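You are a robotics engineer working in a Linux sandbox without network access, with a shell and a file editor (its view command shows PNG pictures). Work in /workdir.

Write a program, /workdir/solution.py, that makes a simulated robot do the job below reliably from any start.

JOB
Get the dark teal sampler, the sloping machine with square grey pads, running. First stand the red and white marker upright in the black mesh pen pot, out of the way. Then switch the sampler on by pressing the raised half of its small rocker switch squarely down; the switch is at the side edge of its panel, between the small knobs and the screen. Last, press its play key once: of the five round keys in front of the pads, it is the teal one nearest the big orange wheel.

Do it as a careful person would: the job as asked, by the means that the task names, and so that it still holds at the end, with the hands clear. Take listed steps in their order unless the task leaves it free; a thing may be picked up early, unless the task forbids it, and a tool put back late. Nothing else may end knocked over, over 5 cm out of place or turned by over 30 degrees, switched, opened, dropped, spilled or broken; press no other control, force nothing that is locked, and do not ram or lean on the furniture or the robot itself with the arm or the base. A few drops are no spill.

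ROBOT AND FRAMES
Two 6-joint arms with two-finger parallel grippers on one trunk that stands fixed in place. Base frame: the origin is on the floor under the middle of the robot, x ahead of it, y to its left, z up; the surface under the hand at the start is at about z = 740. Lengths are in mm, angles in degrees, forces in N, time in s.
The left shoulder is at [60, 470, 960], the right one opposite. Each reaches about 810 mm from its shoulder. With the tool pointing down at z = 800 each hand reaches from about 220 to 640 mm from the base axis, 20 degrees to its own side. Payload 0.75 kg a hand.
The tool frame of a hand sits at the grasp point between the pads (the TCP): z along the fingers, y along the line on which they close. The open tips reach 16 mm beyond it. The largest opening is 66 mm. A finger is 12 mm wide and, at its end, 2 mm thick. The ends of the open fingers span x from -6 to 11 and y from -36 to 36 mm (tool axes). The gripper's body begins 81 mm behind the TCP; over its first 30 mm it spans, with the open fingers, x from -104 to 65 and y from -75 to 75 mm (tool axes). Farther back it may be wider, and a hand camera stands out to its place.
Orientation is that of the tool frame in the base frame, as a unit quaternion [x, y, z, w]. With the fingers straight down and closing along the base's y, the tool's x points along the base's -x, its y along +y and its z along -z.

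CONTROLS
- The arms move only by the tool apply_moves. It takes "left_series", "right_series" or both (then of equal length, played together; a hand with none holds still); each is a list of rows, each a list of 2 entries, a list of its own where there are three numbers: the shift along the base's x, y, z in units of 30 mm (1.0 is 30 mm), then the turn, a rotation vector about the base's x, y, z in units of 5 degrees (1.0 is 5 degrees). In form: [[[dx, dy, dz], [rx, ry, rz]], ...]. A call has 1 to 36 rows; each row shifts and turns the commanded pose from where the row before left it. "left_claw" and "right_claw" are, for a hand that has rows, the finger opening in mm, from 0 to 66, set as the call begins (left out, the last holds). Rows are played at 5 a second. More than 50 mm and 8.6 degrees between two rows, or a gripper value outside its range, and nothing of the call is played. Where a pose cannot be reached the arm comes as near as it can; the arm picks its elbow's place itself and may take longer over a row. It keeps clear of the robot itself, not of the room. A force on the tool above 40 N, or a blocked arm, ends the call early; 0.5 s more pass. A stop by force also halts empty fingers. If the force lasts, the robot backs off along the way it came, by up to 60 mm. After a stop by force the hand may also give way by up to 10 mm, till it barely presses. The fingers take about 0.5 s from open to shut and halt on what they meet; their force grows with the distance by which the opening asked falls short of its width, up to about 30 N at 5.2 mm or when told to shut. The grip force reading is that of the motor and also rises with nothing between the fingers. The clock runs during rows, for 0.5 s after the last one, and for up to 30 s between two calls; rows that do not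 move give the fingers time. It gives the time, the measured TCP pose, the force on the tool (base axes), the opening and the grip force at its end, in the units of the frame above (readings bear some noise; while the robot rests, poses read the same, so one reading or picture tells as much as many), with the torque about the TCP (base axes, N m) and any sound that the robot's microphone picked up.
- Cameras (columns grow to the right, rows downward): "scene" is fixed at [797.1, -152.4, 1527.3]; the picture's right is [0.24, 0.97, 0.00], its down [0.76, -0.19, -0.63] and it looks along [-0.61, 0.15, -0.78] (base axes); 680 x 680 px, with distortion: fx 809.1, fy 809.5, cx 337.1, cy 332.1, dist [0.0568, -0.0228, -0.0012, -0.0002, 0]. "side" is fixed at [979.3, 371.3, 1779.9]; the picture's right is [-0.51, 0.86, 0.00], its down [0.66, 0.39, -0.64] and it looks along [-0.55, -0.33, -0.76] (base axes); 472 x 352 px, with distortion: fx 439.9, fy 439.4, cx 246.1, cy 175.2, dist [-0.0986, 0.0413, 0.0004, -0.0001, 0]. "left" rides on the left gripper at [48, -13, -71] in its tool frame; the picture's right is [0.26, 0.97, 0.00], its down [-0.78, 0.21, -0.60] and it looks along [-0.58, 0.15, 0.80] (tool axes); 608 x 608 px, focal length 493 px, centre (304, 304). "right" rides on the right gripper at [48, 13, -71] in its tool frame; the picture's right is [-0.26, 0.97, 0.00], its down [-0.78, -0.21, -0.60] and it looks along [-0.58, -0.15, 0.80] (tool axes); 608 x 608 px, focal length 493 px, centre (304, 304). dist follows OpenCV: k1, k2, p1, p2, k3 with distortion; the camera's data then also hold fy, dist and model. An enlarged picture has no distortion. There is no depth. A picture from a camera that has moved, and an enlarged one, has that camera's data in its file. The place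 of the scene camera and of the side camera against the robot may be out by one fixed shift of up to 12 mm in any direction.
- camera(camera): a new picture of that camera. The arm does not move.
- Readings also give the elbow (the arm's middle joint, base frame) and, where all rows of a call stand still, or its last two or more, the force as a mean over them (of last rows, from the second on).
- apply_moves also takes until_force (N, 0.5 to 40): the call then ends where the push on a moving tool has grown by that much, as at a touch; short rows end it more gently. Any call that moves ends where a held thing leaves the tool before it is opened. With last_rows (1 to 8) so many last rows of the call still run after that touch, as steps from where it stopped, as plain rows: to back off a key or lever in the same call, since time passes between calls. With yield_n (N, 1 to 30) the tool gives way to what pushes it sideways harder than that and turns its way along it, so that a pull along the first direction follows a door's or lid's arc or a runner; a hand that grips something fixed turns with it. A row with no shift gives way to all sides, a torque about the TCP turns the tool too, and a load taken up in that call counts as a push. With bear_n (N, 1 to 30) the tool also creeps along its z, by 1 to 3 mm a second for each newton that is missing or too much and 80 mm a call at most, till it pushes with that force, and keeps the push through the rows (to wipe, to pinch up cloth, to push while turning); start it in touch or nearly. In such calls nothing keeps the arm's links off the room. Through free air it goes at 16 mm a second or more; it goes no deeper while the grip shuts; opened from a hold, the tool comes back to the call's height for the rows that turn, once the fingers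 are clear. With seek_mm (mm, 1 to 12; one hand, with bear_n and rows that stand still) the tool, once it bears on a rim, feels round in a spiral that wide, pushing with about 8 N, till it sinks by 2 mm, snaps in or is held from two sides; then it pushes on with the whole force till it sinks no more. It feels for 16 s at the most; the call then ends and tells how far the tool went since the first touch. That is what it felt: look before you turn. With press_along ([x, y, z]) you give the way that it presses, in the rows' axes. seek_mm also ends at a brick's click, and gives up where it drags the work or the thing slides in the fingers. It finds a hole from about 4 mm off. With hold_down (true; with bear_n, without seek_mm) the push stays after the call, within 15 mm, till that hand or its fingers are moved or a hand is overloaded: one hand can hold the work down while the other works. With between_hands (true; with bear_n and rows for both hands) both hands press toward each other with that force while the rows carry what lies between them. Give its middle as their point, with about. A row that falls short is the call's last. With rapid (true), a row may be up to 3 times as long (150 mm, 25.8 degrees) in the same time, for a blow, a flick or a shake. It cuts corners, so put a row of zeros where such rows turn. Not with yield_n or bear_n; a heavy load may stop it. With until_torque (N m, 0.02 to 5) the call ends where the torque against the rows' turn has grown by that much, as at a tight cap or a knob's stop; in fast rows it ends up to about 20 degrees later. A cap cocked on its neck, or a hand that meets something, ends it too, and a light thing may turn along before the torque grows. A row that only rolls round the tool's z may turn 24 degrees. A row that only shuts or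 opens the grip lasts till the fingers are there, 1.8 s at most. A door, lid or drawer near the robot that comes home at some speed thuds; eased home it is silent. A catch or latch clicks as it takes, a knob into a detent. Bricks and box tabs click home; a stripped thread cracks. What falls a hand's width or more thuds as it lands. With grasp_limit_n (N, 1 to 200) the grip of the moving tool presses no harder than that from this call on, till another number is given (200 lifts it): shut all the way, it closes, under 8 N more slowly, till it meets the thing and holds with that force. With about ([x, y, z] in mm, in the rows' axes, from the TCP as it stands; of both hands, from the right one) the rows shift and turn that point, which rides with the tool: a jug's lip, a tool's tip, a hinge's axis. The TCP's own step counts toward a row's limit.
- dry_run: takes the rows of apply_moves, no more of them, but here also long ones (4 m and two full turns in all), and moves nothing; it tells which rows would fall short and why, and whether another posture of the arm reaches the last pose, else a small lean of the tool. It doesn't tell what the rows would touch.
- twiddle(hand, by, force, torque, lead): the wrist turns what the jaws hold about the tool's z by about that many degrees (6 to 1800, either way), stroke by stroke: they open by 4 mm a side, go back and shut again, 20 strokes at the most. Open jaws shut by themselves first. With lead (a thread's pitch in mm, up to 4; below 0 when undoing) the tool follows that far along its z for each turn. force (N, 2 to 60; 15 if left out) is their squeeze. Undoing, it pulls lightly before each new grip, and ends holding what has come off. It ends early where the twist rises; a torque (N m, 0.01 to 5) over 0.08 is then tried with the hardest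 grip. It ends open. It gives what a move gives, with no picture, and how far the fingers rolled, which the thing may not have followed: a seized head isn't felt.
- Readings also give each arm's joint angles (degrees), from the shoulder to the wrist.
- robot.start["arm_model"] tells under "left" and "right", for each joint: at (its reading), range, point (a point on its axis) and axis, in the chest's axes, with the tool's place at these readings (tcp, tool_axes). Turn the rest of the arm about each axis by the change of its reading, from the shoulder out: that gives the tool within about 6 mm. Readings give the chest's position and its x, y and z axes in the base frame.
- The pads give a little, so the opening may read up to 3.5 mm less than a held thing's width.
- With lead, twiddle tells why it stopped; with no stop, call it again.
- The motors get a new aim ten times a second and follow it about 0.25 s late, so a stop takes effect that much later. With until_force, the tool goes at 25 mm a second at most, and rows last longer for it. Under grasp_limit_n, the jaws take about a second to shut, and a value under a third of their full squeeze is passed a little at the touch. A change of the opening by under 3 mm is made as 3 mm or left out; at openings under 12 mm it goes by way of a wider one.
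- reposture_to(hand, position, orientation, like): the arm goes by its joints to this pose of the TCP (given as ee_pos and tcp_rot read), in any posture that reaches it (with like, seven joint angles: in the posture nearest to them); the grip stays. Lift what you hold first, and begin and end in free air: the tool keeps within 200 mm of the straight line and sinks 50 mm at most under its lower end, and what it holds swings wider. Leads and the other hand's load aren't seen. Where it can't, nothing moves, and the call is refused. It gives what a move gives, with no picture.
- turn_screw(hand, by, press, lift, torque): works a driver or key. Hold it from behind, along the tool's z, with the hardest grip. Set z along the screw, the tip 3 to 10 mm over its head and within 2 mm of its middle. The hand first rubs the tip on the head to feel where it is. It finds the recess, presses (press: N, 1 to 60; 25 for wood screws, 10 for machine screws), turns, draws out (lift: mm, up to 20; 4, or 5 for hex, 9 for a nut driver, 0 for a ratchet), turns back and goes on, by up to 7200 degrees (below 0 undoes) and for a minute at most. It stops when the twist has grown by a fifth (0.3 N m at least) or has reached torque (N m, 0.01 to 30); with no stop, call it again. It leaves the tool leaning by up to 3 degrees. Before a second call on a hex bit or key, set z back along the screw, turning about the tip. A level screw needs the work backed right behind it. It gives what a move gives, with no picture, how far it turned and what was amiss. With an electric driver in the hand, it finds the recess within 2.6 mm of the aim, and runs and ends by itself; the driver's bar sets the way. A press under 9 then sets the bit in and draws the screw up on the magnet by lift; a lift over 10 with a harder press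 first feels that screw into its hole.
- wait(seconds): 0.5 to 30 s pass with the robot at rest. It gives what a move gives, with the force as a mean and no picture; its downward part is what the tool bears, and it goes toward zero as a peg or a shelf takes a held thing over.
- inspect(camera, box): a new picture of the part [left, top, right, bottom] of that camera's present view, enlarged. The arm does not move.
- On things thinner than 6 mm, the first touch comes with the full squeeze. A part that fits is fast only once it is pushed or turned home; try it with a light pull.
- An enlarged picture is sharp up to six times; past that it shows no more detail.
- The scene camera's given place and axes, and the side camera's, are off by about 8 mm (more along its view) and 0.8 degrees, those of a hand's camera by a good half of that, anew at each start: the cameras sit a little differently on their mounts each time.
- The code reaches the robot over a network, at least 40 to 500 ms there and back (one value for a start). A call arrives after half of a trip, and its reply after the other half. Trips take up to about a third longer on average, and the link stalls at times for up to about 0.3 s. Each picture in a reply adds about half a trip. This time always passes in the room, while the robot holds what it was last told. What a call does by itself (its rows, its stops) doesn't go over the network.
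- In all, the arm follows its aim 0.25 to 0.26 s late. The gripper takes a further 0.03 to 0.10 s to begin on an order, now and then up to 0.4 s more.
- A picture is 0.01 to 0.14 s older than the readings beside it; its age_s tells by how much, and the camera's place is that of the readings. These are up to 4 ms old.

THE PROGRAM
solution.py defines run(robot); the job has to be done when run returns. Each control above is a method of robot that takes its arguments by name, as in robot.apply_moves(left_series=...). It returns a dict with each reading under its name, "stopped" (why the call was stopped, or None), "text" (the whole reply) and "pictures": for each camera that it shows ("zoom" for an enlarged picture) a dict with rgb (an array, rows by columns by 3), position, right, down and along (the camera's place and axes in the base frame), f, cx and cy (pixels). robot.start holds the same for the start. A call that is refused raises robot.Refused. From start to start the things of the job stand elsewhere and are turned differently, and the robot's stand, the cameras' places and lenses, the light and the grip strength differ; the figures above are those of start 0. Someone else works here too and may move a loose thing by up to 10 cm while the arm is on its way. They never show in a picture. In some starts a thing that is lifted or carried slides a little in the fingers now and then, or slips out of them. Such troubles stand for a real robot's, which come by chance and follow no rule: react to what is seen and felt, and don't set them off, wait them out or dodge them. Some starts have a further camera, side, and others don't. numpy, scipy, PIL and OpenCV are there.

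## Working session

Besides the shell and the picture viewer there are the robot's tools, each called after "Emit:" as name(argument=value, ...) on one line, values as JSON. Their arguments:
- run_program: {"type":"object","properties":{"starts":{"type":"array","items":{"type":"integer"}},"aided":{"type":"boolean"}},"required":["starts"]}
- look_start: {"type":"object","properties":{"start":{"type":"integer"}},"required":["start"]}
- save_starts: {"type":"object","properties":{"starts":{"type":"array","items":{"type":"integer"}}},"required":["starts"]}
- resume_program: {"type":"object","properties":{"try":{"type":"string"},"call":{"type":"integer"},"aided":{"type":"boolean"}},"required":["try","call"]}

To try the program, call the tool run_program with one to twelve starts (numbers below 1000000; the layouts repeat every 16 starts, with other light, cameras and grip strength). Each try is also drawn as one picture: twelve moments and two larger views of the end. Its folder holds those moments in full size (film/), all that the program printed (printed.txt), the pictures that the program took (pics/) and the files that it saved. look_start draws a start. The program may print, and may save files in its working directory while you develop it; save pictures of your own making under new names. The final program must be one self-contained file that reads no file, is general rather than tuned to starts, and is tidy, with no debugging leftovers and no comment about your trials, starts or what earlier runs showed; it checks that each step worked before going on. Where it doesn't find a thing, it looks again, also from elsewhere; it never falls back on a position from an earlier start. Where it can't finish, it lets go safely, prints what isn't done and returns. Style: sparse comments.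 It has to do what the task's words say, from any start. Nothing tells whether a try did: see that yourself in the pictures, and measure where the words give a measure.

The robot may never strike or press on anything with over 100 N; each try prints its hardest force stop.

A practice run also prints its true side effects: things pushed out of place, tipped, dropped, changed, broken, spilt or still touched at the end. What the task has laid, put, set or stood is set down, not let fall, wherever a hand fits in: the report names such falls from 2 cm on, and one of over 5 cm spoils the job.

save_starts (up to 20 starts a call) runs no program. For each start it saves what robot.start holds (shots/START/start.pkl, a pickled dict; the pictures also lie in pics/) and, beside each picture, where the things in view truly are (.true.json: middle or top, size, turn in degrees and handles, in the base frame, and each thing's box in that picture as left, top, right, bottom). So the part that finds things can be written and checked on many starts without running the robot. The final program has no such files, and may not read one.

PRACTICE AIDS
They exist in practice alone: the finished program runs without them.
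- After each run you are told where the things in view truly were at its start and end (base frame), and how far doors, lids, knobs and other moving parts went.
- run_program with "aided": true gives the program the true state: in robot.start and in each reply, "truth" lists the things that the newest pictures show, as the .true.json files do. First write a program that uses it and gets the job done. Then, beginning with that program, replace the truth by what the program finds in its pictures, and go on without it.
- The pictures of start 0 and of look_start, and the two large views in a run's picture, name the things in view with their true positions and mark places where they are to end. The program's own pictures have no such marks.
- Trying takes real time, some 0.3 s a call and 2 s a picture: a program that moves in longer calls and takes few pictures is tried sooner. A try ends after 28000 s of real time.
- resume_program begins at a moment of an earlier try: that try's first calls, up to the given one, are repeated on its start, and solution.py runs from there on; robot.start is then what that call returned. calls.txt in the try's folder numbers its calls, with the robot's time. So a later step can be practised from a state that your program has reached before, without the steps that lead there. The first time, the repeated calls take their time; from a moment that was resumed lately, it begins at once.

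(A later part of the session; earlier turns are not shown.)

Emit:
run_program(starts=[13,3,5,6,11,12], aided=true)

```text
start 13: the program ran to its end; ended at 253 s after 96 calls; force stops 1, the hardest at 40 N; side effects: none; picture: runs/023_start13/film.png
truly, at the start (base frame, mm): marker pen middle [351.0, 47.0, 749.0], turned -10.0 degrees; pen pot top [411.0, 141.0, 744.0], turned 76.0 degrees; sampler power switch middle [618.0, -33.0, 822.0], turned to -12.0 degrees (shut -12.0, open 12.0); sampler play key middle [564.0, -246.0, 807.0], slid to -0.0 (shut 0.0, open 2.0); pen pot middle [411.0, 141.0, 789.0], turned 76.0 degrees; drinking glass middle [516.0, 186.0, 799.0], turned -90.0 degrees; computer mouse scroll wheel middle [392.0, 321.0, 767.0], turned to -0.0 degrees (shut 0.0, open 360.0); computer mouse middle [365.0, 319.0, 761.0], turned -92.0 degrees; sampler tempo wheel middle [514.0, -100.0, 814.0], turned to 90.0 degrees (shut 0.0, open 270.0); sampler bar key middle [516.0, -146.0, 806.0], slid to -0.0 (shut 0.0, open 2.0); sampler step key middle [525.0, -166.0, 806.0], slid to -0.0 (shut 0.0, open 2.0); sampler tap key middle [535.0, -185.0, 806.0], slid to -0.0 (shut 0.0, open 2.0); sampler loop key middle [540.0, -135.0, 808.0], slid to -0.0 (shut 0.0, open 2.0); sampler record gain knob middle [563.0, -58.0, 823.0], turned to 135.0 degrees (shut 0.0, open 270.0); sampler undo key middle [544.0, -205.0, 806.0], slid to -0.0 (shut 0.0, open 2.0); sampler song key middle [549.0, -155.0, 808.0], slid to -0.0 (shut 0.0, open 2.0)
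truly, at the end (base frame, mm): marker pen middle [421.0, 159.0, 811.0], turned -120.0 degrees; pen pot top [411.0, 141.0, 744.0], turned 76.0 degrees; sampler power switch middle [618.0, -33.0, 823.0], turned to 11.9 degrees (shut -12.0, open 12.0); sampler play key middle [564.0, -246.0, 807.0], slid to -0.0 (shut 0.0, open 2.0); computer mouse scroll wheel middle [392.0, 321.0, 767.0], turned to -0.0 degrees (shut 0.0, open 360.0); computer mouse middle [365.0, 319.0, 761.0], turned -92.0 degrees; sampler record key middle [598.0, -318.0, 807.0], slid to -0.0 (shut 0.0, open 2.0); sampler save key middle [614.0, -355.0, 807.0], slid to -0.0 (shut 0.0, open 2.0); sampler stop key middle [581.0, -282.0, 807.0], slid to -0.0 (shut 0.0, open 2.0); sampler erase key middle [631.0, -391.0, 807.0], slid to -0.0 (shut 0.0, open 2.0); computer keyboard middle [333.0, 670.0, 746.0], turned -79.0 degrees; midi keyboard tenor a key middle [631.0, 448.0, 794.0], turned to -0.0 degrees (shut 0.0, open 3.0); midi keyboard tenor g key middle [631.0, 472.0, 794.0], turned to -0.0 degrees (shut 0.0, open 3.0); midi keyboard middle d key middle [626.0, 378.0, 794.0], turned to -0.0 degrees (shut 0.0, open 3.0); pad controller pad eleven middle [518.0, -654.0, 762.0], slid to -0.0 (shut 0.0, open 2.0); sampler undo key middle [544.0, -205.0, 806.0], slid to -0.0 (shut 0.0, open 2.0)
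truly, parts that move: sampler power switch turns from -12 (shut) to 12 (open) degrees: -12 at the start, -12 to 12 on the way, 11.9 at the end; sampler play key slides from 0 (shut) to 2 (open) mm: -0 at the start, -0 to 2 on the way, -0 at the end; computer mouse scroll wheel turns from 0 (shut) to 360 (open) degrees: -0 at the start, -0 to -0 on the way, -0 at the end; sampler tempo wheel turns from 0 (shut) to 270 (open) degrees: 90 at the start, 90 to 90 on the way, 90 at the end; sampler bar key slides from 0 (shut) to 2 (open) mm: -0 at the start, -0 to -0 on the way, -0 at the end; sampler step key slides from 0 (shut) to 2 (open) mm: -0 at the start, -0 to -0 on the way, -0 at the end; sampler tap key slides from 0 (shut) to 2 (open) mm: -0 at the start, -0 to -0 on the way, -0 at the end; sampler loop key slides from 0 (shut) to 2 (open) mm: -0 at the start, -0 to -0 on the way, -0 at the end
lost in check_hold
press r 7 clicks 0
press r 9 clicks 1
press r 5.5 clicks 1
Done: the marker stands in the pot, the sampler is on and its play key was pressed.
calls 97 pics 30 cpu 14

start 3: the program ran to its end; ended at 162 s after 72 calls; force stops 0; side effects: none; picture: runs/023_start3/film.png
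truly, at the start (base frame, mm): marker pen middle [333.0, 116.0, 749.0], turned -179.0 degrees; pen pot top [272.0, 219.0, 744.0], turned 96.0 degrees; sampler power switch middle [568.0, -33.0, 822.0], turned to -12.0 degrees (shut -12.0, open 12.0); sampler play key middle [514.0, -246.0, 807.0], slid to -0.0 (shut 0.0, open 2.0); sampler tempo wheel middle [464.0, -100.0, 814.0], turned to 90.0 degrees (shut 0.0, open 270.0); sampler bar key middle [466.0, -146.0, 806.0], slid to -0.0 (shut 0.0, open 2.0); sampler step key middle [475.0, -166.0, 806.0], slid to -0.0 (shut 0.0, open 2.0); sampler loop key middle [490.0, -135.0, 808.0], slid to -0.0 (shut 0.0, open 2.0); pen pot middle [272.0, 219.0, 789.0], turned 96.0 degrees; drinking glass middle [466.0, 186.0, 799.0], turned -90.0 degrees; sampler tap key middle [485.0, -185.0, 806.0], slid to -0.0 (shut 0.0, open 2.0); sampler song key middle [499.0, -155.0, 808.0], slid to -0.0 (shut 0.0, open 2.0); sampler record gain knob middle [513.0, -58.0, 823.0], turned to 135.0 degrees (shut 0.0, open 270.0); sampler undo key middle [494.0, -205.0, 806.0], slid to -0.0 (shut 0.0, open 2.0); sampler trim key middle [508.0, -175.0, 808.0], slid to -0.0 (shut 0.0, open 2.0); sampler volume knob middle [529.0, -92.0, 823.0], turned to 135.0 degrees (shut 0.0, open 270.0)
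truly, at the end (base frame, mm): marker pen middle [279.0, 237.0, 811.0], turned 78.0 degrees; pen pot top [272.0, 219.0, 744.0], turned 96.0 degrees; sampler power switch middle [568.0, -33.0, 823.0], turned to 12.0 degrees (shut -12.0, open 12.0); sampler play key middle [514.0, -246.0, 807.0], slid to -0.0 (shut 0.0, open 2.0); computer mouse scroll wheel middle [342.0, 321.0, 767.0], turned to -0.0 degrees (shut 0.0, open 360.0); computer keyboard close bracket key middle [328.0, 547.0, 751.0], slid to -0.0 (shut 0.0, open 2.0); computer keyboard delete key middle [349.0, 551.0, 753.0], slid to -0.0 (shut 0.0, open 2.0); computer keyboard up key middle [287.0, 539.0, 748.0], slid to -0.0 (shut 0.0, open 2.0); charging pad middle [412.0, 400.0, 745.0], turned -90.0 degrees; computer mouse middle [315.0, 319.0, 761.0], turned -92.0 degrees; computer keyboard enter key middle [306.0, 554.0, 750.0], slid to -0.0 (shut 0.0, open 2.0); computer keyboard right key middle [266.0, 535.0, 747.0], slid to -0.0 (shut 0.0, open 2.0); computer keyboard open bracket key middle [324.0, 568.0, 751.0], slid to -0.0 (shut 0.0, open 2.0); computer keyboard minus key middle [345.0, 572.0, 753.0], slid to -0.0 (shut 0.0, open 2.0); computer keyboard slash key middle [283.0, 560.0, 748.0], slid to -0.0 (shut 0.0, open 2.0); computer keyboard down key middle [262.0, 556.0, 747.0], slid to -0.0 (shut 0.0, open 2.0)
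truly, parts that move: sampler power switch turns from -12 (shut) to 12 (open) degrees: -12 at the start, -12 to 12 on the way, 12 at the end; sampler play key slides from 0 (shut) to 2 (open) mm: -0 at the start, -0 to 2 on the way, -0 at the end; sampler tempo wheel turns from 0 (shut) to 270 (open) degrees: 90 at the start, 90 to 90 on the way, 90 at the end; sampler bar key slides from 0 (shut) to 2 (open) mm: -0 at the start, -0 to -0 on the way, -0 at the end; sampler step key slides from 0 (shut) to 2 (open) mm: -0 at the start, -0 to -0 on the way, -0 at the end; sampler loop key slides from 0 (shut) to 2 (open) mm: -0 at the start, -0 to -0 on the way, -0 at the end; sampler tap key slides from 0 (shut) to 2 (open) mm: -0 at the start, -0 to -0 on the way, -0 at the end; sampler song key slides from 0 (shut) to 2 (open) mm: -0 at the start, -0 to -0 on the way, -0 at the end
press r 7 clicks 1
press r 5.5 clicks 1
Done: the marker stands in the pot, the sampler is on and its play key was pressed.
calls 73 pics 25 cpu 11

start 5: the program ran to its end; ended at 199 s after 77 calls; force stops 0; side effects: none; picture: runs/023_start5/film.png
truly, at the start (base frame, mm): marker pen middle [281.0, 127.0, 749.0], turned -51.0 degrees; pen pot top [401.0, 235.0, 744.0], turned 38.0 degrees; sampler power switch middle [618.0, 17.0, 822.0], turned to -12.0 degrees (shut -12.0, open 12.0); sampler play key middle [564.0, -196.0, 807.0], slid to -0.0 (shut 0.0, open 2.0); sampler tempo wheel middle [514.0, -50.0, 814.0], turned to 90.0 degrees (shut 0.0, open 270.0); sampler bar key middle [516.0, -96.0, 806.0], slid to -0.0 (shut 0.0, open 2.0); sampler step key middle [525.0, -116.0, 806.0], slid to -0.0 (shut 0.0, open 2.0); sampler loop key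 middle [540.0, -85.0, 808.0], slid to -0.0 (shut 0.0, open 2.0); sampler tap key middle [535.0, -135.0, 806.0], slid to -0.0 (shut 0.0, open 2.0); sampler song key middle [549.0, -105.0, 808.0], slid to -0.0 (shut 0.0, open 2.0); pen pot middle [401.0, 235.0, 789.0], turned 38.0 degrees; sampler undo key middle [544.0, -155.0, 806.0], slid to -0.0 (shut 0.0, open 2.0); sampler trim key middle [558.0, -125.0, 808.0], slid to -0.0 (shut 0.0, open 2.0); sampler record gain knob middle [563.0, -8.0, 823.0], turned to 135.0 degrees (shut 0.0, open 270.0); sampler volume knob middle [579.0, -42.0, 823.0], turned to 135.0 degrees (shut 0.0, open 270.0); sampler load key middle [567.0, -144.0, 808.0], slid to -0.0 (shut 0.0, open 2.0)
truly, at the end (base frame, mm): marker pen middle [406.0, 254.0, 811.0], turned 74.0 degrees; pen pot top [401.0, 235.0, 744.0], turned 38.0 degrees; sampler power switch middle [618.0, 17.0, 823.0], turned to 12.0 degrees (shut -12.0, open 12.0); sampler play key middle [564.0, -196.0, 807.0], slid to -0.0 (shut 0.0, open 2.0); computer mouse scroll wheel middle [392.0, 371.0, 767.0], turned to -0.0 degrees (shut 0.0, open 360.0); computer mouse middle [365.0, 369.0, 761.0], turned -92.0 degrees; charging pad middle [462.0, 450.0, 745.0], turned -90.0 degrees; computer keyboard up key middle [337.0, 589.0, 748.0], slid to -0.0 (shut 0.0, open 2.0); computer keyboard right key middle [316.0, 585.0, 747.0], slid to -0.0 (shut 0.0, open 2.0); computer keyboard close bracket key middle [378.0, 597.0, 751.0], slid to -0.0 (shut 0.0, open 2.0); computer keyboard enter key middle [356.0, 604.0, 750.0], slid to -0.0 (shut 0.0, open 2.0); computer keyboard delete key middle [399.0, 601.0, 753.0], slid to -0.0 (shut 0.0, open 2.0); computer keyboard slash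 key middle [333.0, 610.0, 748.0], slid to -0.0 (shut 0.0, open 2.0); computer keyboard down key middle [312.0, 606.0, 747.0], slid to -0.0 (shut 0.0, open 2.0); computer keyboard open bracket key middle [374.0, 618.0, 751.0], slid to -0.0 (shut 0.0, open 2.0); computer keyboard minus key middle [395.0, 622.0, 753.0], slid to -0.0 (shut 0.0, open 2.0)
truly, parts that move: sampler power switch turns from -12 (shut) to 12 (open) degrees: -12 at the start, -12 to 12 on the way, 12 at the end; sampler play key slides from 0 (shut) to 2 (open) mm: -0 at the start, -0 to 2 on the way, -0 at the end; sampler tempo wheel turns from 0 (shut) to 270 (open) degrees: 90 at the start, 90 to 90 on the way, 90 at the end; sampler bar key slides from 0 (shut) to 2 (open) mm: -0 at the start, -0 to -0 on the way, -0 at the end; sampler step key slides from 0 (shut) to 2 (open) mm: -0 at the start, -0 to -0 on the way, -0 at the end; sampler loop key slides from 0 (shut) to 2 (open) mm: -0 at the start, -0 to -0 on the way, -0 at the end; sampler tap key slides from 0 (shut) to 2 (open) mm: -0 at the start, -0 to -0 on the way, -0 at the end; sampler song key slides from 0 (shut) to 2 (open) mm: -0 at the start, -0 to -0 on the way, -0 at the end
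press l 7 clicks 1
press r 5.5 clicks 1
Done: the marker stands in the pot, the sampler is on and its play key was pressed.
calls 78 pics 24 cpu 10

start 6: the program ran to its end; ended at 188 s after 81 calls; force stops 5, the hardest at 40 N; side effects: none; picture: runs/023_start6/film.png
truly, at the start (base frame, mm): marker pen middle [303.0, 91.0, 749.0], turned 87.0 degrees; sampler power switch middle [568.0, 17.0, 822.0], turned to -12.0 degrees (shut -12.0, open 12.0); sampler play key middle [514.0, -196.0, 807.0], slid to -0.0 (shut 0.0, open 2.0); pen pot middle [238.0, 241.0, 789.0], turned -136.0 degrees; drinking glass middle [466.0, 236.0, 799.0], turned -90.0 degrees; sampler record gain knob middle [513.0, -8.0, 823.0], turned to 135.0 degrees (shut 0.0, open 270.0); sampler tempo wheel middle [464.0, -50.0, 814.0], turned to 90.0 degrees (shut 0.0, open 270.0); sampler bar key middle [466.0, -96.0, 806.0], slid to -0.0 (shut 0.0, open 2.0); sampler step key middle [475.0, -116.0, 806.0], slid to -0.0 (shut 0.0, open 2.0); sampler volume knob middle [529.0, -42.0, 823.0], turned to 135.0 degrees (shut 0.0, open 270.0); sampler loop key middle [490.0, -85.0, 808.0], slid to -0.0 (shut 0.0, open 2.0); sampler tap key middle [485.0, -135.0, 806.0], slid to -0.0 (shut 0.0, open 2.0); midi keyboard high a key middle [581.0, 169.0, 794.0], turned to -0.0 degrees (shut 0.0, open 3.0); sampler song key middle [499.0, -105.0, 808.0], slid to -0.0 (shut 0.0, open 2.0); midi keyboard high g key middle [581.0, 193.0, 794.0], turned to -0.0 degrees (shut 0.0, open 3.0); midi keyboard high b key middle [587.0, 144.0, 794.0], turned to -0.0 degrees (shut 0.0, open 3.0)
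truly, at the end (base frame, mm): marker pen middle [242.0, 242.0, 811.0], turned 87.0 degrees; sampler power switch middle [568.0, 17.0, 823.0], turned to 12.0 degrees (shut -12.0, open 12.0); sampler play key middle [514.0, -196.0, 807.0], slid to -0.0 (shut 0.0, open 2.0); computer mouse scroll wheel middle [342.0, 371.0, 767.0], turned to -0.0 degrees (shut 0.0, open 360.0); computer mouse middle [315.0, 369.0, 761.0], turned -92.0 degrees; charging pad middle [412.0, 450.0, 745.0], turned -90.0 degrees; computer keyboard close bracket key middle [328.0, 597.0, 751.0], slid to -0.0 (shut 0.0, open 2.0); computer keyboard delete key middle [349.0, 601.0, 753.0], slid to -0.0 (shut 0.0, open 2.0); computer keyboard up key middle [287.0, 589.0, 748.0], slid to -0.0 (shut 0.0, open 2.0); computer keyboard enter key middle [306.0, 604.0, 750.0], slid to -0.0 (shut 0.0, open 2.0); computer keyboard right key middle [266.0, 585.0, 747.0], slid to -0.0 (shut 0.0, open 2.0); computer keyboard open bracket key middle [324.0, 618.0, 751.0], slid to -0.0 (shut 0.0, open 2.0); computer keyboard minus key middle [345.0, 622.0, 753.0], slid to -0.0 (shut 0.0, open 2.0); midi keyboard middle d key middle [576.0, 428.0, 794.0], turned to -0.0 degrees (shut 0.0, open 3.0); computer keyboard slash key middle [283.0, 610.0, 748.0], slid to -0.0 (shut 0.0, open 2.0); pen pot middle [238.0, 241.0, 789.0], turned -136.0 degrees
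truly, parts that move: sampler power switch turns from -12 (shut) to 12 (open) degrees: -12 at the start, -12 to 12 on the way, 12 at the end; sampler play key slides from 0 (shut) to 2 (open) mm: -0 at the start, -0 to -0 on the way, -0 at the end; sampler record gain knob turns from 0 (shut) to 270 (open) degrees: 135 at the start, 135 to 135 on the way, 135 at the end; sampler tempo wheel turns from 0 (shut) to 270 (open) degrees: 90 at the start, 90 to 90 on the way, 90 at the end; sampler bar key slides from 0 (shut) to 2 (open) mm: -0 at the start, -0 to -0 on the way, -0 at the end; sampler step key slides from 0 (shut) to 2 (open) mm: -0 at the start, -0 to -0 on the way, -0 at the end; sampler volume knob turns from 0 (shut) to 270 (open) degrees: 135 at the start, 135 to 135 on the way, 135 at the end; sampler loop key slides from 0 (shut) to 2 (open) mm: -0 at the start, -0 to -0 on the way, -0 at the end
press l 7 clicks 0
press l 9 clicks 1
Stopped, as the left arm is held up: stopped in row 3 (left hand): the force on the tool passed its limit at 40 N (the readings are from after the stop); the commanded pose is now the measured one: the sampler is not switched on, the play key is not pressed
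calls 82 pics 20 cpu 9

start 11: the program ran to its end; ended at 233 s after 99 calls; force stops 0; side effects: none; picture: runs/023_start11/film.png
truly, at the start (base frame, mm): marker pen middle [325.0, 118.0, 749.0], turned -151.0 degrees; pen pot top [398.0, 262.0, 744.0], turned -150.0 degrees; sampler power switch middle [618.0, 17.0, 822.0], turned to -12.0 degrees (shut -12.0, open 12.0); sampler play key middle [564.0, -196.0, 807.0], slid to -0.0 (shut 0.0, open 2.0); sampler tempo wheel middle [514.0, -50.0, 814.0], turned to 90.0 degrees (shut 0.0, open 270.0); sampler bar key middle [516.0, -96.0, 806.0], slid to -0.0 (shut 0.0, open 2.0); sampler step key middle [525.0, -116.0, 806.0], slid to -0.0 (shut 0.0, open 2.0); pen pot middle [398.0, 262.0, 789.0], turned -150.0 degrees; sampler loop key middle [540.0, -85.0, 808.0], slid to -0.0 (shut 0.0, open 2.0); sampler tap key middle [535.0, -135.0, 806.0], slid to -0.0 (shut 0.0, open 2.0); sampler song key middle [549.0, -105.0, 808.0], slid to -0.0 (shut 0.0, open 2.0); sampler record gain knob middle [563.0, -8.0, 823.0], turned to 135.0 degrees (shut 0.0, open 270.0); sampler undo key middle [544.0, -155.0, 806.0], slid to -0.0 (shut 0.0, open 2.0); sampler trim key middle [558.0, -125.0, 808.0], slid to -0.0 (shut 0.0, open 2.0); sampler volume knob middle [579.0, -42.0, 823.0], turned to 135.0 degrees (shut 0.0, open 270.0); sampler load key middle [567.0, -144.0, 808.0], slid to -0.0 (shut 0.0, open 2.0)
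truly, at the end (base frame, mm): marker pen middle [409.0, 279.0, 811.0], turned 61.0 degrees; pen pot top [399.0, 261.0, 744.0], turned -150.0 degrees; sampler power switch middle [618.0, 17.0, 823.0], turned to 12.0 degrees (shut -12.0, open 12.0); sampler play key middle [564.0, -196.0, 807.0], slid to -0.0 (shut 0.0, open 2.0); computer mouse scroll wheel middle [392.0, 371.0, 767.0], turned to -0.0 degrees (shut 0.0, open 360.0); computer mouse middle [365.0, 369.0, 761.0], turned -92.0 degrees; computer keyboard up key middle [337.0, 589.0, 748.0], slid to -0.0 (shut 0.0, open 2.0); computer keyboard right key middle [316.0, 585.0, 747.0], slid to -0.0 (shut 0.0, open 2.0); charging pad middle [462.0, 450.0, 745.0], turned -90.0 degrees; computer keyboard close bracket key middle [378.0, 597.0, 751.0], slid to -0.0 (shut 0.0, open 2.0); computer keyboard enter key middle [356.0, 604.0, 750.0], slid to -0.0 (shut 0.0, open 2.0); pen pot middle [399.0, 261.0, 789.0], turned -150.0 degrees; computer keyboard delete key middle [399.0, 601.0, 753.0], slid to -0.0 (shut 0.0, open 2.0); computer keyboard slash key middle [333.0, 610.0, 748.0], slid to -0.0 (shut 0.0, open 2.0); computer keyboard down key middle [312.0, 606.0, 747.0], slid to -0.0 (shut 0.0, open 2.0); computer keyboard open bracket key middle [374.0, 618.0, 751.0], slid to -0.0 (shut 0.0, open 2.0)
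truly, parts that move: sampler power switch turns from -12 (shut) to 12 (open) degrees: -12 at the start, -12 to 12 on the way, 12 at the end; sampler play key slides from 0 (shut) to 2 (open) mm: -0 at the start, -0 to 2 on the way, -0 at the end; sampler tempo wheel turns from 0 (shut) to 270 (open) degrees: 90 at the start, 90 to 90 on the way, 90 at the end; sampler bar key slides from 0 (shut) to 2 (open) mm: -0 at the start, -0 to -0 on the way, -0 at the end; sampler step key slides from 0 (shut) to 2 (open) mm: -0 at the start, -0 to -0 on the way, -0 at the end; sampler loop key slides from 0 (shut) to 2 (open) mm: -0 at the start, -0 to -0 on the way, -0 at the end; sampler tap key slides from 0 (shut) to 2 (open) mm: -0 at the start, -0 to -0 on the way, -0 at the end; sampler song key slides from 0 (shut) to 2 (open) mm: -0 at the start, -0 to -0 on the way, -0 at the end
lost in check_hold
press l 7 clicks 1
press r 5.5 clicks 2
Done: the marker stands in the pot, the sampler is on and its play key was pressed.
calls 100 pics 36 cpu 14

start 12: the program ran to its end; ended at 250 s after 110 calls; force stops 2, the hardest at 40 N; side effects: none; picture: runs/023_start12/film.png
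truly, at the start (base frame, mm): marker pen middle [324.0, 140.0, 749.0], turned 63.0 degrees; sampler power switch middle [618.0, 67.0, 822.0], turned to -12.0 degrees (shut -12.0, open 12.0); sampler play key middle [564.0, -146.0, 807.0], slid to -0.0 (shut 0.0, open 2.0); pen pot middle [283.0, 266.0, 789.0], turned -171.0 degrees; sampler bar key middle [516.0, -46.0, 806.0], slid to -0.0 (shut 0.0, open 2.0); drinking glass middle [516.0, 286.0, 799.0], turned -90.0 degrees; sampler step key middle [525.0, -66.0, 806.0], slid to -0.0 (shut 0.0, open 2.0); sampler tempo wheel middle [514.0, 0.0, 814.0], turned to 90.0 degrees (shut 0.0, open 270.0); sampler tap key middle [535.0, -85.0, 806.0], slid to -0.0 (shut 0.0, open 2.0); sampler undo key middle [544.0, -105.0, 806.0], slid to -0.0 (shut 0.0, open 2.0); sampler loop key middle [540.0, -35.0, 808.0], slid to -0.0 (shut 0.0, open 2.0); sampler song key middle [549.0, -55.0, 808.0], slid to -0.0 (shut 0.0, open 2.0); sampler trim key middle [558.0, -75.0, 808.0], slid to -0.0 (shut 0.0, open 2.0); sampler load key middle [567.0, -94.0, 808.0], slid to -0.0 (shut 0.0, open 2.0); computer mouse scroll wheel middle [392.0, 421.0, 767.0], turned to -0.0 degrees (shut 0.0, open 360.0); computer mouse middle [365.0, 419.0, 761.0], turned -92.0 degrees
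truly, at the end (base frame, mm): marker pen middle [280.0, 267.0, 811.0], turned 82.0 degrees; sampler power switch middle [618.0, 67.0, 823.0], turned to 12.0 degrees (shut -12.0, open 12.0); sampler play key middle [564.0, -146.0, 807.0], slid to -0.0 (shut 0.0, open 2.0); computer mouse scroll wheel middle [392.0, 421.0, 767.0], turned to -0.0 degrees (shut 0.0, open 360.0); computer mouse middle [365.0, 419.0, 761.0], turned -92.0 degrees; pen pot middle [283.0, 266.0, 789.0], turned -171.0 degrees; charging pad middle [462.0, 500.0, 745.0], turned -90.0 degrees; drinking glass middle [516.0, 286.0, 799.0], turned -90.0 degrees; computer keyboard right key middle [316.0, 635.0, 747.0], slid to -0.0 (shut 0.0, open 2.0); pad controller pad eleven middle [518.0, -554.0, 762.0], slid to -0.0 (shut 0.0, open 2.0); computer keyboard up key middle [337.0, 639.0, 748.0], slid to -0.0 (shut 0.0, open 2.0); computer keyboard close bracket key middle [378.0, 647.0, 751.0], slid to -0.0 (shut 0.0, open 2.0); computer keyboard enter key middle [356.0, 654.0, 750.0], slid to -0.0 (shut 0.0, open 2.0); computer keyboard delete key middle [399.0, 651.0, 753.0], slid to -0.0 (shut 0.0, open 2.0); computer keyboard down key middle [312.0, 656.0, 747.0], slid to -0.0 (shut 0.0, open 2.0); computer keyboard slash key middle [333.0, 660.0, 748.0], slid to -0.0 (shut 0.0, open 2.0)
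truly, parts that move: sampler power switch turns from -12 (shut) to 12 (open) degrees: -12 at the start, -12 to 12 on the way, 12 at the end; sampler play key slides from 0 (shut) to 2 (open) mm: -0 at the start, -0 to 1.7 on the way, -0 at the end; sampler bar key slides from 0 (shut) to 2 (open) mm: -0 at the start, -0 to -0 on the way, -0 at the end; sampler step key slides from 0 (shut) to 2 (open) mm: -0 at the start, -0 to -0 on the way, -0 at the end; sampler tempo wheel turns from 0 (shut) to 270 (open) degrees: 90 at the start, 90 to 90 on the way, 90 at the end; sampler tap key slides from 0 (shut) to 2 (open) mm: -0 at the start, -0 to -0 on the way, -0 at the end; sampler undo key slides from 0 (shut) to 2 (open) mm: -0 at the start, -0 to -0 on the way, -0 at the end; sampler loop key slides from 0 (shut) to 2 (open) mm: -0 at the start, -0 to -0 on the way, -0 at the end
press l 7 clicks 0
press l 9 clicks 0
press l 11 clicks 1
press r 5.5 clicks 2
Done: the marker stands in the pot, the sampler is on and its play key was pressed.
calls 111 pics 29 cpu 11
```

```bash
cd /workdir && for s in 6 12; do echo == $s; grep -v "reply \[\]" runs/023_start$s/notes.txt | sed 's/ band .*//' | cut -c1-220 | awk '/STANDS True/{f=1} f' | grep -v "fit left\|sightings"; grep "fit left" runs/023_start$s/notes.txt | sed -n '5p;$p' | cut -c1-200; done
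```

```text
== 6
#47 t=113 STANDS True m [242. 242. 811.]/87 p [238. 241. 789.]/-136
#47 t=113 press plan left 23 [ 32. -16. -93.] [  8.1 -33.5  15.4]
#47 t=113 press plan right 32 [ 50.   3. -87.] [  8.1 -33.2  15.4]
#47 t=113 press plan left 23 [ 32. -16. -93.] [  8.1 -33.5  15.4]
#48 t=120 travel l [ 46.4  57.4  33.2 -20.9  73.2  72.5] at [551.7  54.9 882.4] miss [ 0.6  1.9 -7.3]
#49 t=121 line l [553.8  54.3 859.9] miss [-0.4  1.4 -4. ] [0.5 0.5 0.1] F [8.9, -10.4, 4.9] op 65.6 
#50 t=122 line l [555.   54.8 847. ] miss [ 0.   2.3 -2.1] [ 0.3  0.5 -0. ] F [9.7, -10.5, 3.6] op 65.6 
#51 t=123 line l [555.   54.8 847. ] miss [ 0.4  2.2 -3.8] [ 0.2  0.2 -0. ] F [-1.9, 1.7, -3.0] op 65.6 
#52 t=124 line l [555.   54.8 847. ] miss [1.8 1.  4. ] [-0.1 -0.2  0.4] F [-10.2, 12.1, -6.9] op 65.6 
#53 t=125 line l [555.   54.8 847. ] miss [-0.9  2.6 -4.2] [0.2 0.3 0.3] F [24.7, -26.1, 1.0] op 65.7 
#54 t=126 line l [555.   54.8 847. ] miss [-1.3  2.3 -4. ] [0.2 0.2 0.2] F [-9.6, 10.3, -1.5] op 65.6 
#55 t=128 line l [555.   54.8 847. ] miss [ 0.5 -1.4  5.3] [-0.3 -0.5 -0. ] F [-25.1, 27.2, -1.9] op 65.6 
#56 t=129 line l [555.   54.8 847. ] miss [ 0.1 -2.   2.1] [-0.1 -0.1 -0.2] F [-25.5, 27.4, -0.3] op 65.6 
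#57 t=130 line l [551.1  53.  889.7] miss [ 0.  -1.   5.9] [-0.5 -0.4 -0.4] F [-4.2, 6.7, -9.5] op 65.6 
#57 t=130 CLICKS left 7 0
#58 t=135 travel l [ 47.1  32.4  65.1  -2.1  24.4 162.4] at [ 523.4  -27.8 1035.6] miss [ 0.  -3.1 -0.7]
#59 t=135 GLOW -0.72
#61 t=147 travel l [  57.9   35.4   63.8  -54.7   40.3 -105.6] at [ 500.9  -30.9 1029.2] miss [ 2.7 -0.5  5. ]
#62 t=147 GLOW -0.72
#62 t=147 press plan left 23 [ 32. -16. -93.] [  8.1 -33.5  15.4]
#62 t=147 press plan right 32 [ 50.   3. -87.] [  8.1 -33.2  15.4]
#62 t=147 press plan left 23 [ 32. -16. -93.] [  8.1 -33.5  15.4]
#63 t=156 travel l [ 46.4  57.4  33.2 -20.9  73.2  72.5] at [549.   53.2 890.2] miss [-2.1  0.2  0.4]
#64 t=158 line l [553.8  54.3 859.9] miss [-3.1 -0.2 -2.6] [ 0.3  0.1 -0.1] F [6.8, -7.9, 4.9] op 65.6 
#65 t=159 line l [553.8  54.3 859.9] miss [-1.3 -1.1 -3.8] [ 0.4  0.3 -0.1] F [-18.2, 18.4, 0.5] op 65.6 
#66 t=160 line l [555.   54.8 847. ] miss [ 1.  -2.1  4. ] [-0.1 -0.1 -0.2] F [5.8, -7.0, 5.9] op 65.6 
#67 t=161 reply ['stopped in row 2 (left hand): the force on the tool passed its limit at 40 N (the readings are from after the stop); the commanded']
#67 t=161 line l [555.   54.8 847. ] miss [ 1.1 -0.5  7.5] [-0.3 -0.2 -0. ] F [-21.9, 22.4, -2.3] op 65.6 stopped in row 2 (left hand): the force on the tool passed its limit at 40 N (the readings are from after the stop
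#68 t=162 line l [555.   54.8 847. ] miss [ 0.7 -0.1  2.3] [-0.1 -0.2 -0.1] F [10.6, -10.8, 2.2] op 65.6 
#69 t=165 reply ['heard: click']
#71 t=168 line l [551.1  53.  889.7] miss [ 0.4 -2.2 16.3] [-1.2 -0.7 -0.5] F [-4.2, 5.4, -8.6] op 65.6 
#71 t=168 CLICKS left 9 1
#72 t=169 anchor left True aim-read [  0.2 -18.2  -3.   -0.9  -0.2  -1. ]
#73 t=171 reply ['stopped in row 3 (left hand): the force on the tool passed its limit at 40 N (the readings are from after the stop); the commanded']
#74 t=172 anchor left True aim-read [ -0.1 -19.7   2.5  -1.1  -6.5   0.5]
#75 t=173 reply ['stopped in row 3 (left hand): the force on the tool passed its limit at 40 N (the readings are from after the stop); the commanded']
#76 t=174 anchor left True aim-read [  0.3 -20.5  -5.8  -0.7  -2.5   4.6]
#77 t=175 reply ['stopped in row 3 (left hand): the force on the tool passed its limit at 40 N (the readings are from after the stop); the commanded']
#78 t=176 anchor left True aim-read [  0.5 -17.7  -6.1  -2.2  -1.6   0.4]
#79 t=178 reply ['stopped in row 3 (left hand): the force on the tool passed its limit at 40 N (the readings are from after the stop); the commanded']
#80 t=179 anchor left True aim-read [ -0.2 -17.3  -8.1   0.6   0.7  -1.5]
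#82 t=188 travel l [  5.  -16.5 102.7   0.   93.9  -0.1] at [ 328.9  445.2 1085.9] miss [-1.2 -1.4  0.8]
#18 t=44 fit left 4 dq [ 0.  -0.4  0.4 -0.3  1.4  2.6] mnt [-0.3  0.5 -0.2] [-6.1  2.5  5.3] org [563.   19.4 818.9] 25.0 res [0.3 0.5 0.5 0.4] fing 0.72
#18 t=44 fit left 4 dq [ 0.  -0.4  0.4 -0.3  1.4  2.6] mnt [-0.3  0.5 -0.2] [-6.1  2.5  5.3] org [563.   19.4 818.9] 25.0 res [0.3 0.5 0.5 0.4] fing 0.72
== 12
#45 t=94 STANDS True m [280. 267. 811.]/82 p [283. 266. 789.]/-171
#45 t=94 press plan left 25 [ 22. -22. -95.] [  7.2 -33.1  15.4]
#45 t=94 press plan right inf False None
#45 t=94 press plan left 25 [ 22. -22. -95.] [  7.2 -33.1  15.4]
#47 t=105 travel l [ 37.2  57.2  33.2 -10.8  69.9  67.9] at [600.2 102.6 883.2] miss [-0.1 -1.3 -2.6]
#48 t=106 line l [603.1 105.1 856. ] miss [ -2.7   3.4 -11.1] [ 0.6  1.  -0.1] F [20.5, -15.7, 1.6] op 65.6 
#49 t=107 line l [603.1 105.1 856. ] miss [-0.4  3.1 -3.6] [0.3 0.6 0.3] F [-0.8, 2.3, -8.9] op 65.6 
#50 t=108 line l [603.1 105.1 856. ] miss [ 3.1 -0.  10. ] [-0.6 -0.9  0.1] F [29.0, -20.8, -1.4] op 65.6 
#51 t=109 reply ['stopped in row 1 (left hand): the force on the tool passed its limit at 40 N (the readings are from after the stop); the commanded']
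#51 t=109 line l [603.1 105.1 856. ] miss [ 3.2 -0.8  9.3] [-0.7 -0.9 -0.1] F [17.2, -13.2, 3.0] op 65.6 stopped in row 1 (left hand): the force on the tool passed its limit at 40 N (the readings are from after the stop)
#52 t=110 line l [603.1 105.1 856. ] miss [ 3.2 -0.8  9. ] [-0.7 -0.9 -0.1] F [10.4, -8.5, 2.7] op 65.6 
#53 t=111 line l [603.1 105.1 856. ] miss [ 3.1 -0.8  8.9] [-0.7 -0.9 -0.1] F [9.2, -8.2, 0.8] op 65.6 
#54 t=112 line l [603.1 105.1 856. ] miss [ 3.1 -0.8  8.8] [-0.7 -0.9 -0.1] F [9.8, -7.3, 1.5] op 65.6 
#55 t=113 line l [600.3 103.9 885.8] miss [ 2.9  2.1 10.6] [-0.4 -0.8  0. ] F [-1.7, 1.3, -8.9] op 65.6 
#55 t=113 CLICKS left 7 0
#56 t=114 anchor left True aim-read [  1.2 -21.9  -3.3  -0.2  -0.    0.6]
#57 t=118 travel l [ 42.   33.   64.2  -2.1  24.8 162.4] at [ 565.2   15.3 1031.6] miss [-2.2 -1.5 -4.5]
#58 t=118 GLOW -0.69
#60 t=130 travel l [  52.7   36.    62.8  -54.3   40.5 -106.2] at [ 540.5   10.6 1029.7] miss [-2.6  1.7  5.4]
#61 t=130 GLOW -0.67
#61 t=130 press plan left 25 [ 22. -22. -95.] [  7.2 -33.1  15.4]
#61 t=130 press plan right inf False None
#61 t=130 press plan left 25 [ 22. -22. -95.] [  7.2 -33.1  15.4]
#62 t=138 travel l [ 37.2  57.2  33.2 -10.8  69.9  67.9] at [599.8 103.1 883. ] miss [-0.5 -0.7 -2.8]
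#63 t=139 line l [603.1 105.1 856. ] miss [ 1.5 -2.5  6.5] [-0.3 -0.3  0.1] F [5.4, -4.8, 6.6] op 65.6 
#64 t=140 reply ['stopped in row 2 (left hand): the force on the tool passed its limit at 40 N (the readings are from after the stop); the commanded']
#64 t=140 line l [603.1 105.1 856. ] miss [-0.8 -0.  -4.3] [ 0.2  0.2 -0.2] F [16.9, -14.0, 2.1] op 65.6 stopped in row 2 (left hand): the force on the tool passed its limit at 40 N (the readings are from after the stop)
#65 t=141 line l [604.2 105.7 843.1] miss [-1.  -1.6  5.8] [-0.2 -0.3 -0.4] F [8.3, -7.2, 5.6] op 65.6 
#66 t=142 line l [604.2 105.7 843.1] miss [ 0.3 -1.5  8.2] [-0.3 -0.5 -0.2] F [-21.2, 15.2, -0.4] op 65.6 
#67 t=143 line l [604.2 105.7 843.1] miss [ 0.7 -1.8  8.2] [-0.4 -0.7 -0. ] F [7.5, -6.3, 5.1] op 65.6 
#68 t=144 line l [604.2 105.7 843.1] miss [ 0.4 -1.4  7.9] [-0.4 -0.6 -0. ] F [-21.9, 16.7, 0.6] op 65.6 
#69 t=145 line l [604.2 105.7 843.1] miss [ 0.4 -1.4  7.8] [-0.4 -0.6 -0. ] F [-5.4, 4.5, 2.4] op 65.6 
#70 t=146 line l [604.2 105.7 843.1] miss [ 0.3 -1.4  7.9] [-0.4 -0.6 -0. ] F [-5.2, 2.9, 2.4] op 65.6 
#71 t=147 line l [604.2 105.7 843.1] miss [ 0.3 -1.4  7.8] [-0.3 -0.5 -0.2] F [-4.5, 4.0, 2.4] op 65.6 
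#72 t=149 line l [600.3 103.9 885.8] miss [-1.2  0.   0.6] [ 0.1 -0.2 -0.2] F [-2.2, 1.7, -8.9] op 65.6 
#72 t=149 CLICKS left 9 0
#73 t=149 anchor left True aim-read [  1.2 -28.2   5.1  -2.4  -5.8   2.2]
#74 t=154 travel l [ 42.   33.   64.2  -2.1  24.8 162.4] at [ 567.2   15.5 1031.3] miss [-0.2 -1.3 -4.9]
#75 t=154 GLOW -0.69
#77 t=165 travel l [  52.7   36.    62.8  -54.3   40.5 -106.2] at [ 541.     9.  1030.4] miss [-2.1  0.1  6.1]
#78 t=165 GLOW -0.70
#78 t=165 press plan left 25 [ 22. -22. -95.] [  7.2 -33.1  15.4]
#78 t=165 press plan right inf False None
#78 t=165 press plan left 25 [ 22. -22. -95.] [  7.2 -33.1  15.4]
#79 t=174 travel l [ 37.2  57.2  33.2 -10.8  69.9  67.9] at [598.6 102.4 884.7] miss [-1.7 -1.5 -1.1]
#80 t=175 line l [603.1 105.1 856. ] miss [-2.8 -0.5 -1.5] [-0.   0.2 -0.2] F [6.1, -5.2, 5.4] op 65.6 
#81 t=176 line l [603.1 105.1 856. ] miss [-0.9 -0.2 -1.9] [ 0.1  0.4 -0. ] F [-28.2, 21.2, -1.1] op 65.6 
#82 t=177 line l [604.2 105.7 843.1] miss [ 0.9 -0.   2.5] [-0.3 -0.2 -0.2] F [7.5, -5.9, 5.1] op 65.6 
#83 t=179 reply ['heard: click']
#85 t=182 line l [600.3 103.9 885.8] miss [0.4 0.2 2.9] [-0.6 -0.9 -0.1] F [22.3, -17.5, -3.3] op 65.6 
#85 t=182 CLICKS left 11 1
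#86 t=187 travel l [ 42.   33.   64.2  -2.1  24.8 162.4] at [ 568.7   16.6 1037.4] miss [ 1.3 -0.2  1.3]
#87 t=187 GLOW 0.96
#87 t=187 press plan left inf False None
#87 t=187 press plan right 1 [  1.  39. -92.] [  7.8 -35.2  15.4]
#88 t=194 travel l [  5.  -16.5 102.7  -0.   93.9  -0. ] at [ 331.7  446.5 1083.7] miss [ 1.7 -0.  -1.3]
#89 t=198 travel r [26.6 25.7 76.9 39.7 49.  81.8] at [ 535.6 -124.4  996.8] miss [ 0.9  0.6 -0.8]
#90 t=198 fit right 1 dq [ 0.9  0.5 -0.3 -1.4 -1.4 -2.2] mnt [-0.1  0.  -0.1] [-0.6 -0.9  0.8] org [617.3  74.9 819.3] 25.6 res [0.1] fing -1.00
#91 t=203 travel r [ 38.5  27.2  70.4  -0.8  42.4 161.2] at [ 542.7  -88.3 1009.7] miss [-0.3 -0.4  2.7]
#92 t=203 fit right 2 dq [ 1.1  0.7 -0.8 -1.  -1.  -2.2] mnt [-0.4 -0.5 -0.2] [-3.7 -0.2  0.4] org [617.8  75.3 819.2] 25.7 res [0.2 0.1] fing -1.00
#94 t=215 travel r [  49.5   29.3   70.3  -38.5   51.8 -123.5] at [ 521.5  -80.1 1000.2] miss [ 0.3  0.5 -0.5]
#95 t=215 fit right 3 dq [ 1.   0.4 -0.5 -0.9 -0.9 -2.3] mnt [-0.5 -0.5 -0.2] [-4.  -1.7  1. ] org [616.8  73.8 819. ] 25.6 res [0.2 0.3 0.2] fing -1.00
#96 t=218 travel r [  32.    25.4   75.1    5.7   39.7 -168.7] at [ 567.9 -139.8  997.1] miss [ 1.1 -1.1 -0.4]
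#97 t=218 fit right 4 dq [ 0.9  0.2 -0.3 -0.9 -0.9 -2.3] mnt [-0.5 -0.5 -0.2] [-4.7 -1.9  1.9] org [616.6  73.1 818.6] 25.5 res [0.2 0.2 0.3 0.2] fing -1.00
#98 t=223 travel r [  71.4   33.2   82.8  -32.3   53.5 -127.7] at [310.7   8.6 875.8] miss [0.2 2.3 2.4]
#99 t=223 fingers right None
#100 t=226 travel r [  66.6   17.5  109.6  -38.    45.8 -116.6] at [ 311.  -111.5  873.2] miss [-0.5 -0.4 -0.2]
#101 t=226 fingers right 54
#101 t=226 fit right 4 dq [ 0.9  0.2 -0.3 -0.9 -0.9 -2.4] mnt [-0.4 -0.5 -0.1] [-4.5 -2.1  2.4] org [617.1  73.6 818.4] 25.6 res [0.2 0.3 0.3 0.4] fing 0.12
#101 t=226 press plan left inf False None
#101 t=226 press plan right 1 [  1.  39. -92.] [  7.8 -35.2  15.4]
#101 t=226 press plan right 1 [  1.  39. -92.] [  7.8 -35.2  15.4]
#103 t=235 travel r [ 28.4  47.   53.2  23.4  73.6 -39.5] at [ 536.3 -129.5  888.4] miss [ 2.6 -2.1  3.6]
#104 t=236 line r [ 536.5 -126.1  854.9] miss [-1.9  0.3 -0.1] [-0.1  0.2  0.7] F [5.7, 2.1, 6.1] op 65.9 
#105 t=237 line r [ 537.6 -125.6  842. ] miss [-1.3 -0.  -2.8] [-0.4  0.4  0.2] F [-8.2, -5.0, 4.0] op 65.9 
#106 t=238 line r [ 537.6 -125.6  842. ] miss [-0.2  0.4  3.2] [-0.1 -0.3  0.1] F [25.3, 12.3, -4.1] op 65.9 
#107 t=239 line r [ 537.6 -125.6  842. ] miss [-0.5  0.6 -0.1] [-0.  -0.   0.1] F [-19.8, -8.9, 1.4] op 65.9 
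#108 t=241 reply ['heard: click']
#109 t=243 reply ['heard: click']
#110 t=244 line r [ 533.8 -127.4  884.8] miss [ 1.2 -0.6  0.9] [-0.3 -0.  -0.1] F [-2.1, -0.5, -8.6] op 65.9 
#110 t=244 CLICKS right 5.5 2
#111 t=250 travel r [  5.  -16.5 102.7   0.   93.9  -0. ] at [ 329.8 -443.  1081.7] miss [-0.2  3.5 -3.3]
#18 t=38 fit left 4 dq [ 0.  -0.8  1.1 -0.4  0.1 -1. ] mnt [ 0.3 -0.2  0.2] [-5.1  1.3 -0.8] org [614.5  70.6 819. ] 25.2 res [0.3 0.6 1.2 0.3] fing 0.12
#101 t=226 fit left 4 dq [-0.3 -0.7  0.9 -0.4  0.1 -1. ] mnt [ 0.3 -0.2  0.2] [-5.1  1.3 -0.8] org [617.1  73.6 818.4] 25.6 res [0.4 0.6 1.2 0.2] fing 0.12
```

```bash
cd /workdir && cat dev/x4.py; ls runs; for r in runs/01[3-7]*; do echo $r; head -c 1500 $r/printed.txt | head -14; done
```

```text
def run(robot):
    x=X(robot)
    D=toolR([0,0,-1],[-1,0,0])
    x.go('left',[330,400,1100],D)
    K=Kin(robot.start,'right'); h='right'
    out=unit([508,487,0]); t=np.radians(36); R=toolR(out*np.sin(t)-[0,0,np.cos(t)],-out)
    x.go(h,[450,-100,1000],R,claw=0); x.go(h,[540,-10,930],R)
    print(robot.dry_run(right_series=[[[1,0,0],[0,0,0]],[[10,0,0],[0,0,0]]])['text'])
    q0,_=K.ik(*x.cmd[h],jq(x.last,h)); 
    sg=np.array([1,-1,1,1,1,1])
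    for a in list(np.arange(.5,4.1,.5))+list(np.arange(3.5,-3.1,-.5))+[-3,-3,-3,0,2,0,.3,.6,.9,1.2,1.5,1.8,2.1]:
        q=q0+np.radians(a)*sg; p,Rr,_,_=K.fk(q); x.go(h,p,Rr,tag='sw')
        qq,_=K.ik(*x.pose(h),q)
        print('%5.1f'%a,np.degrees((qq-q0)*sg).round(2),np.degrees((q-qq)).round(2))
    x.last=robot.wait(seconds=5); print(np.degrees((K.ik(*x.pose(h),q)[0]-q0)*sg).round(2))
    x.go(h,[380,-200,950],D); x.go(h,[330,-200,800],D)
    for k in range(2):
        d=x.go(h,[330,-200,720],D,step=5,until_force=8,tag='touch'); print(d['stopped'],'|',[l for l in d['text'].split('\n') if not l.startswith(('left','chest'))], x.pose(h)[0], 'truth' in d)
        d=x.go(h,x.cmd[h][0],D,tag='still'); print(x.pose(h)[0],d['right_force'])
        for i in range(3):
            d=x.go(h,x.cmd[h][0]+[0,0,10],D,tag='up'); print(x.pose(h)[0],d['right_force'])
        x.cmd[h]=(np.array([330,-200,x.pose(h)[0][2]]),D)
    d=robot.reposture_to(hand=h,position=[330,-200,900],orientation=[0,1,0,0]); print(d['clock'],d['right_ee_pos'],d['right_tcp_rot'],d['text'][:200])
    x.save()
002_start4
004_start0
005_start0
005_start16
006_start0
007_start1
008_start0
009_start0
009_start7
010_start0
010_start9
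011_start0
012_start0
013_start0
014_start0
015_start0
016_start0
017_start0
017_start9
018_start0
019_start0
019_start9
020_start0
020_start3
021_start1
021_start10
021_start13
021_start2
021_start4
021_start8
022_start13
022_start2
022_start3
022_start4
022_start8
023_start11
023_start12
023_start13
023_start3
023_start5
023_start6
runs/013_start0
near 110.0 [514.5, -196.2, 827.2] [-8.6, -6.4, 3.7] []
press 114.8 [515.5, -195.5, 824.1] [-8.9, -3.8, 4.4] ['heard: click']
press 116.3 [515.9, -195.4, 823.1] [-8.5, -5.0, 11.2] []
lift 117.5 [507.9, -200.1, 843.8] [-0.2, -0.1, -8.4] ['heard: click']
lift 118.5 [507.5, -200.2, 848.6] [-0.9, -0.4, -8.7] []
near 123.0 [516.4, -194.2, 830.2] [1.0, 1.1, 4.8] []
press 129.8 [516.7, -194.5, 824.2] [0.1, 0.5, 5.9] ['heard: click']
press 131.3 [517.0, -194.3, 823.2] [-1.2, 0.0, 10.4] []
lift 132.5 [507.5, -200.3, 842.8] [-1.8, -0.8, -7.3] ['heard: click']
lift 133.4 [507.0, -200.6, 850.1] [-1.9, -1.9, -9.1] []
near 137.8 [516.8, -194.4, 830.9] [0.6, 1.2, 4.5] []
press 146.4 [517.3, -194.5, 824.0] [-1.6, -0.2, 6.1] ['heard: click']
press 148.0 [517.5, -194.5, 823.6] [-1.5, -1.0, 11.9] []
lift 149.2 [508.4, -200.1, 841.6] [-2.5, -1.9, -8.5] ['heard: click, click']
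runs/014_start0
press 118.2 [515.6, -195.4, 824.0] [-8.0, -4.7, 5.0] ['heard: click']
press 120.3 [515.9, -195.3, 823.2] [-8.3, -5.4, 9.2] []
lift 121.9 [507.5, -200.2, 843.9] [-2.4, -1.8, -8.4] ['heard: click']
down 123.3 [516.3, -195.0, 834.1] [3.2, 2.8, 3.6] []
press 129.0 [516.7, -194.5, 823.7] [-2.6, -2.9, 6.5] ['heard: click']
press 130.9 [516.9, -194.5, 823.5] [-3.7, -2.2, 10.5] []
lift 132.5 [507.9, -200.1, 841.4] [-1.0, -1.3, -7.8] ['heard: click, click']
down 133.8 [517.1, -194.7, 832.4] [4.2, 2.3, 5.0] []
lift 135.0 [506.8, -200.7, 852.8] [-1.4, -1.5, -8.4] []
runs/015_start0
press 118.0 [515.7, -195.2, 823.9] [-8.1, -5.2, 4.9] ['heard: click']
press 120.1 [516.0, -195.0, 823.1] [-9.4, -6.1, 9.4] []
lift 121.7 [507.5, -200.3, 843.9] [-2.4, -1.6, -8.4] ['heard: click, click']
down 123.0 [516.6, -194.9, 833.8] [4.2, 2.5, 5.3] []
press 128.8 [516.6, -194.6, 824.2] [-3.1, -3.1, 6.2] ['heard: click']
press 130.8 [516.9, -194.9, 823.5] [-3.5, -3.2, 10.2] []
lift 132.4 [508.2, -200.2, 842.1] [-2.6, -1.5, -8.7] ['heard: click']
down 133.7 [517.0, -194.7, 832.5] [4.1, 2.3, 4.2] []
lift 134.9 [506.9, -200.6, 853.1] [-1.4, -1.7, -7.8] []
runs/016_start0
up 112.9 [508.0, -200.1, 847.5] [-3.3, -1.9, -6.7] []
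press 122.2 [560.7, -172.9, 829.6] [-6.6, -3.8, 5.0] ['heard: click']
lift 124.7 [552.4, -177.7, 847.2] [-2.6, -1.9, -7.8] ['heard: click, click, click']
press 136.5 [550.7, -266.1, 823.6] [5.2, 1.8, 7.6] ['heard: click, click']
press 150.6 [533.6, -229.6, 823.9] [-2.8, -2.1, 6.5] ['heard: click']
press 164.8 [516.8, -193.8, 824.0] [-2.1, -2.0, 5.4] ['heard: click']
lift 167.3 [507.1, -199.9, 847.5] [-1.5, -1.6, -8.5] ['heard: click, click']
press 178.8 [516.5, -193.4, 823.4] [-4.4, -3.9, 5.2] ['heard: click']
lift 181.3 [506.4, -199.9, 847.6] [-2.5, -1.7, -8.1] ['heard: click, click']
runs/017_start0
0 0 line 1.0 ['1+0+0', '4+4+0', '1+0+0']
0 0 line 4 ['1+0+0', '4!+3+0', '1+0+0']
0 0 sh 1.5 ['3+4+0', '3+4+0', '3+3+0']
0 0 sh 5 ['4+2+0', '1+3+0', '4!+1+0']
0 0 line 13 ['4+3+0', '3!+3+0', '3+2+0']
20 0 line 1.0 ['3+1+0', '1+0+0', '1+2+0']
20 0 line 4 ['1+0+0', '2+0+0', '1+0+0']
20 0 sh 1.5 ['1+0+0', '1+1+0', '1+0+0']
20 0 sh 5 ['1+0+0', '1+0+0', '1+1+0']
20 0 line 13 ['1+1+0', '1+1+0', '2+1+0']
15 1 line 1.0 ['1+0+0', '2+2+0', '1+1+0']
15 1 line 4 ['1+0+0', '1+0+0', '1+0+0']
15 1 sh 1.5 ['1+0+0', '2+0+0', '1+0+0']
15 1 sh 5 ['1+0+0', '2+0+0', '0+0+0']
runs/017_start9
0 0 line 1.0 ['1+0+0', '1+4+0', '4!+0+0']
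0 0 line 4 ['1+0+0', '3+0+0', '4+1+0']
0 0 sh 1.5 ['1+4+0', '4+4+0', '0+0+0']
0 0 sh 5 ['0+0+0', '3+1+0', '4+1+0']
0 0 line 13 ['2+2+0', '4+3+0', '4!+1+0']
20 0 line 1.0 ['1+1+0', '1+1+0', '1+1+0']
20 0 line 4 ['2+0+0', '1+1+0', '1+0+0']
20 0 sh 1.5 ['1+1+0', '2+3+0', '2+4+0']
20 0 sh 5 ['2+0+0', '0+0+0', '1+0+0']
20 0 line 13 ['1+2+0', '2+1+0', '1+1+0']
15 1 line 1.0 ['1+1+0', '1+1+0', '1+0+0']
15 1 line 4 ['1+1+0', '2+1+0', '2!+0+0']
15 1 sh 1.5 ['1+0+0', '0+0+0', '2+0+0']
15 1 sh 5 ['0+0+0', '1+0+0', '2+0+0']
```

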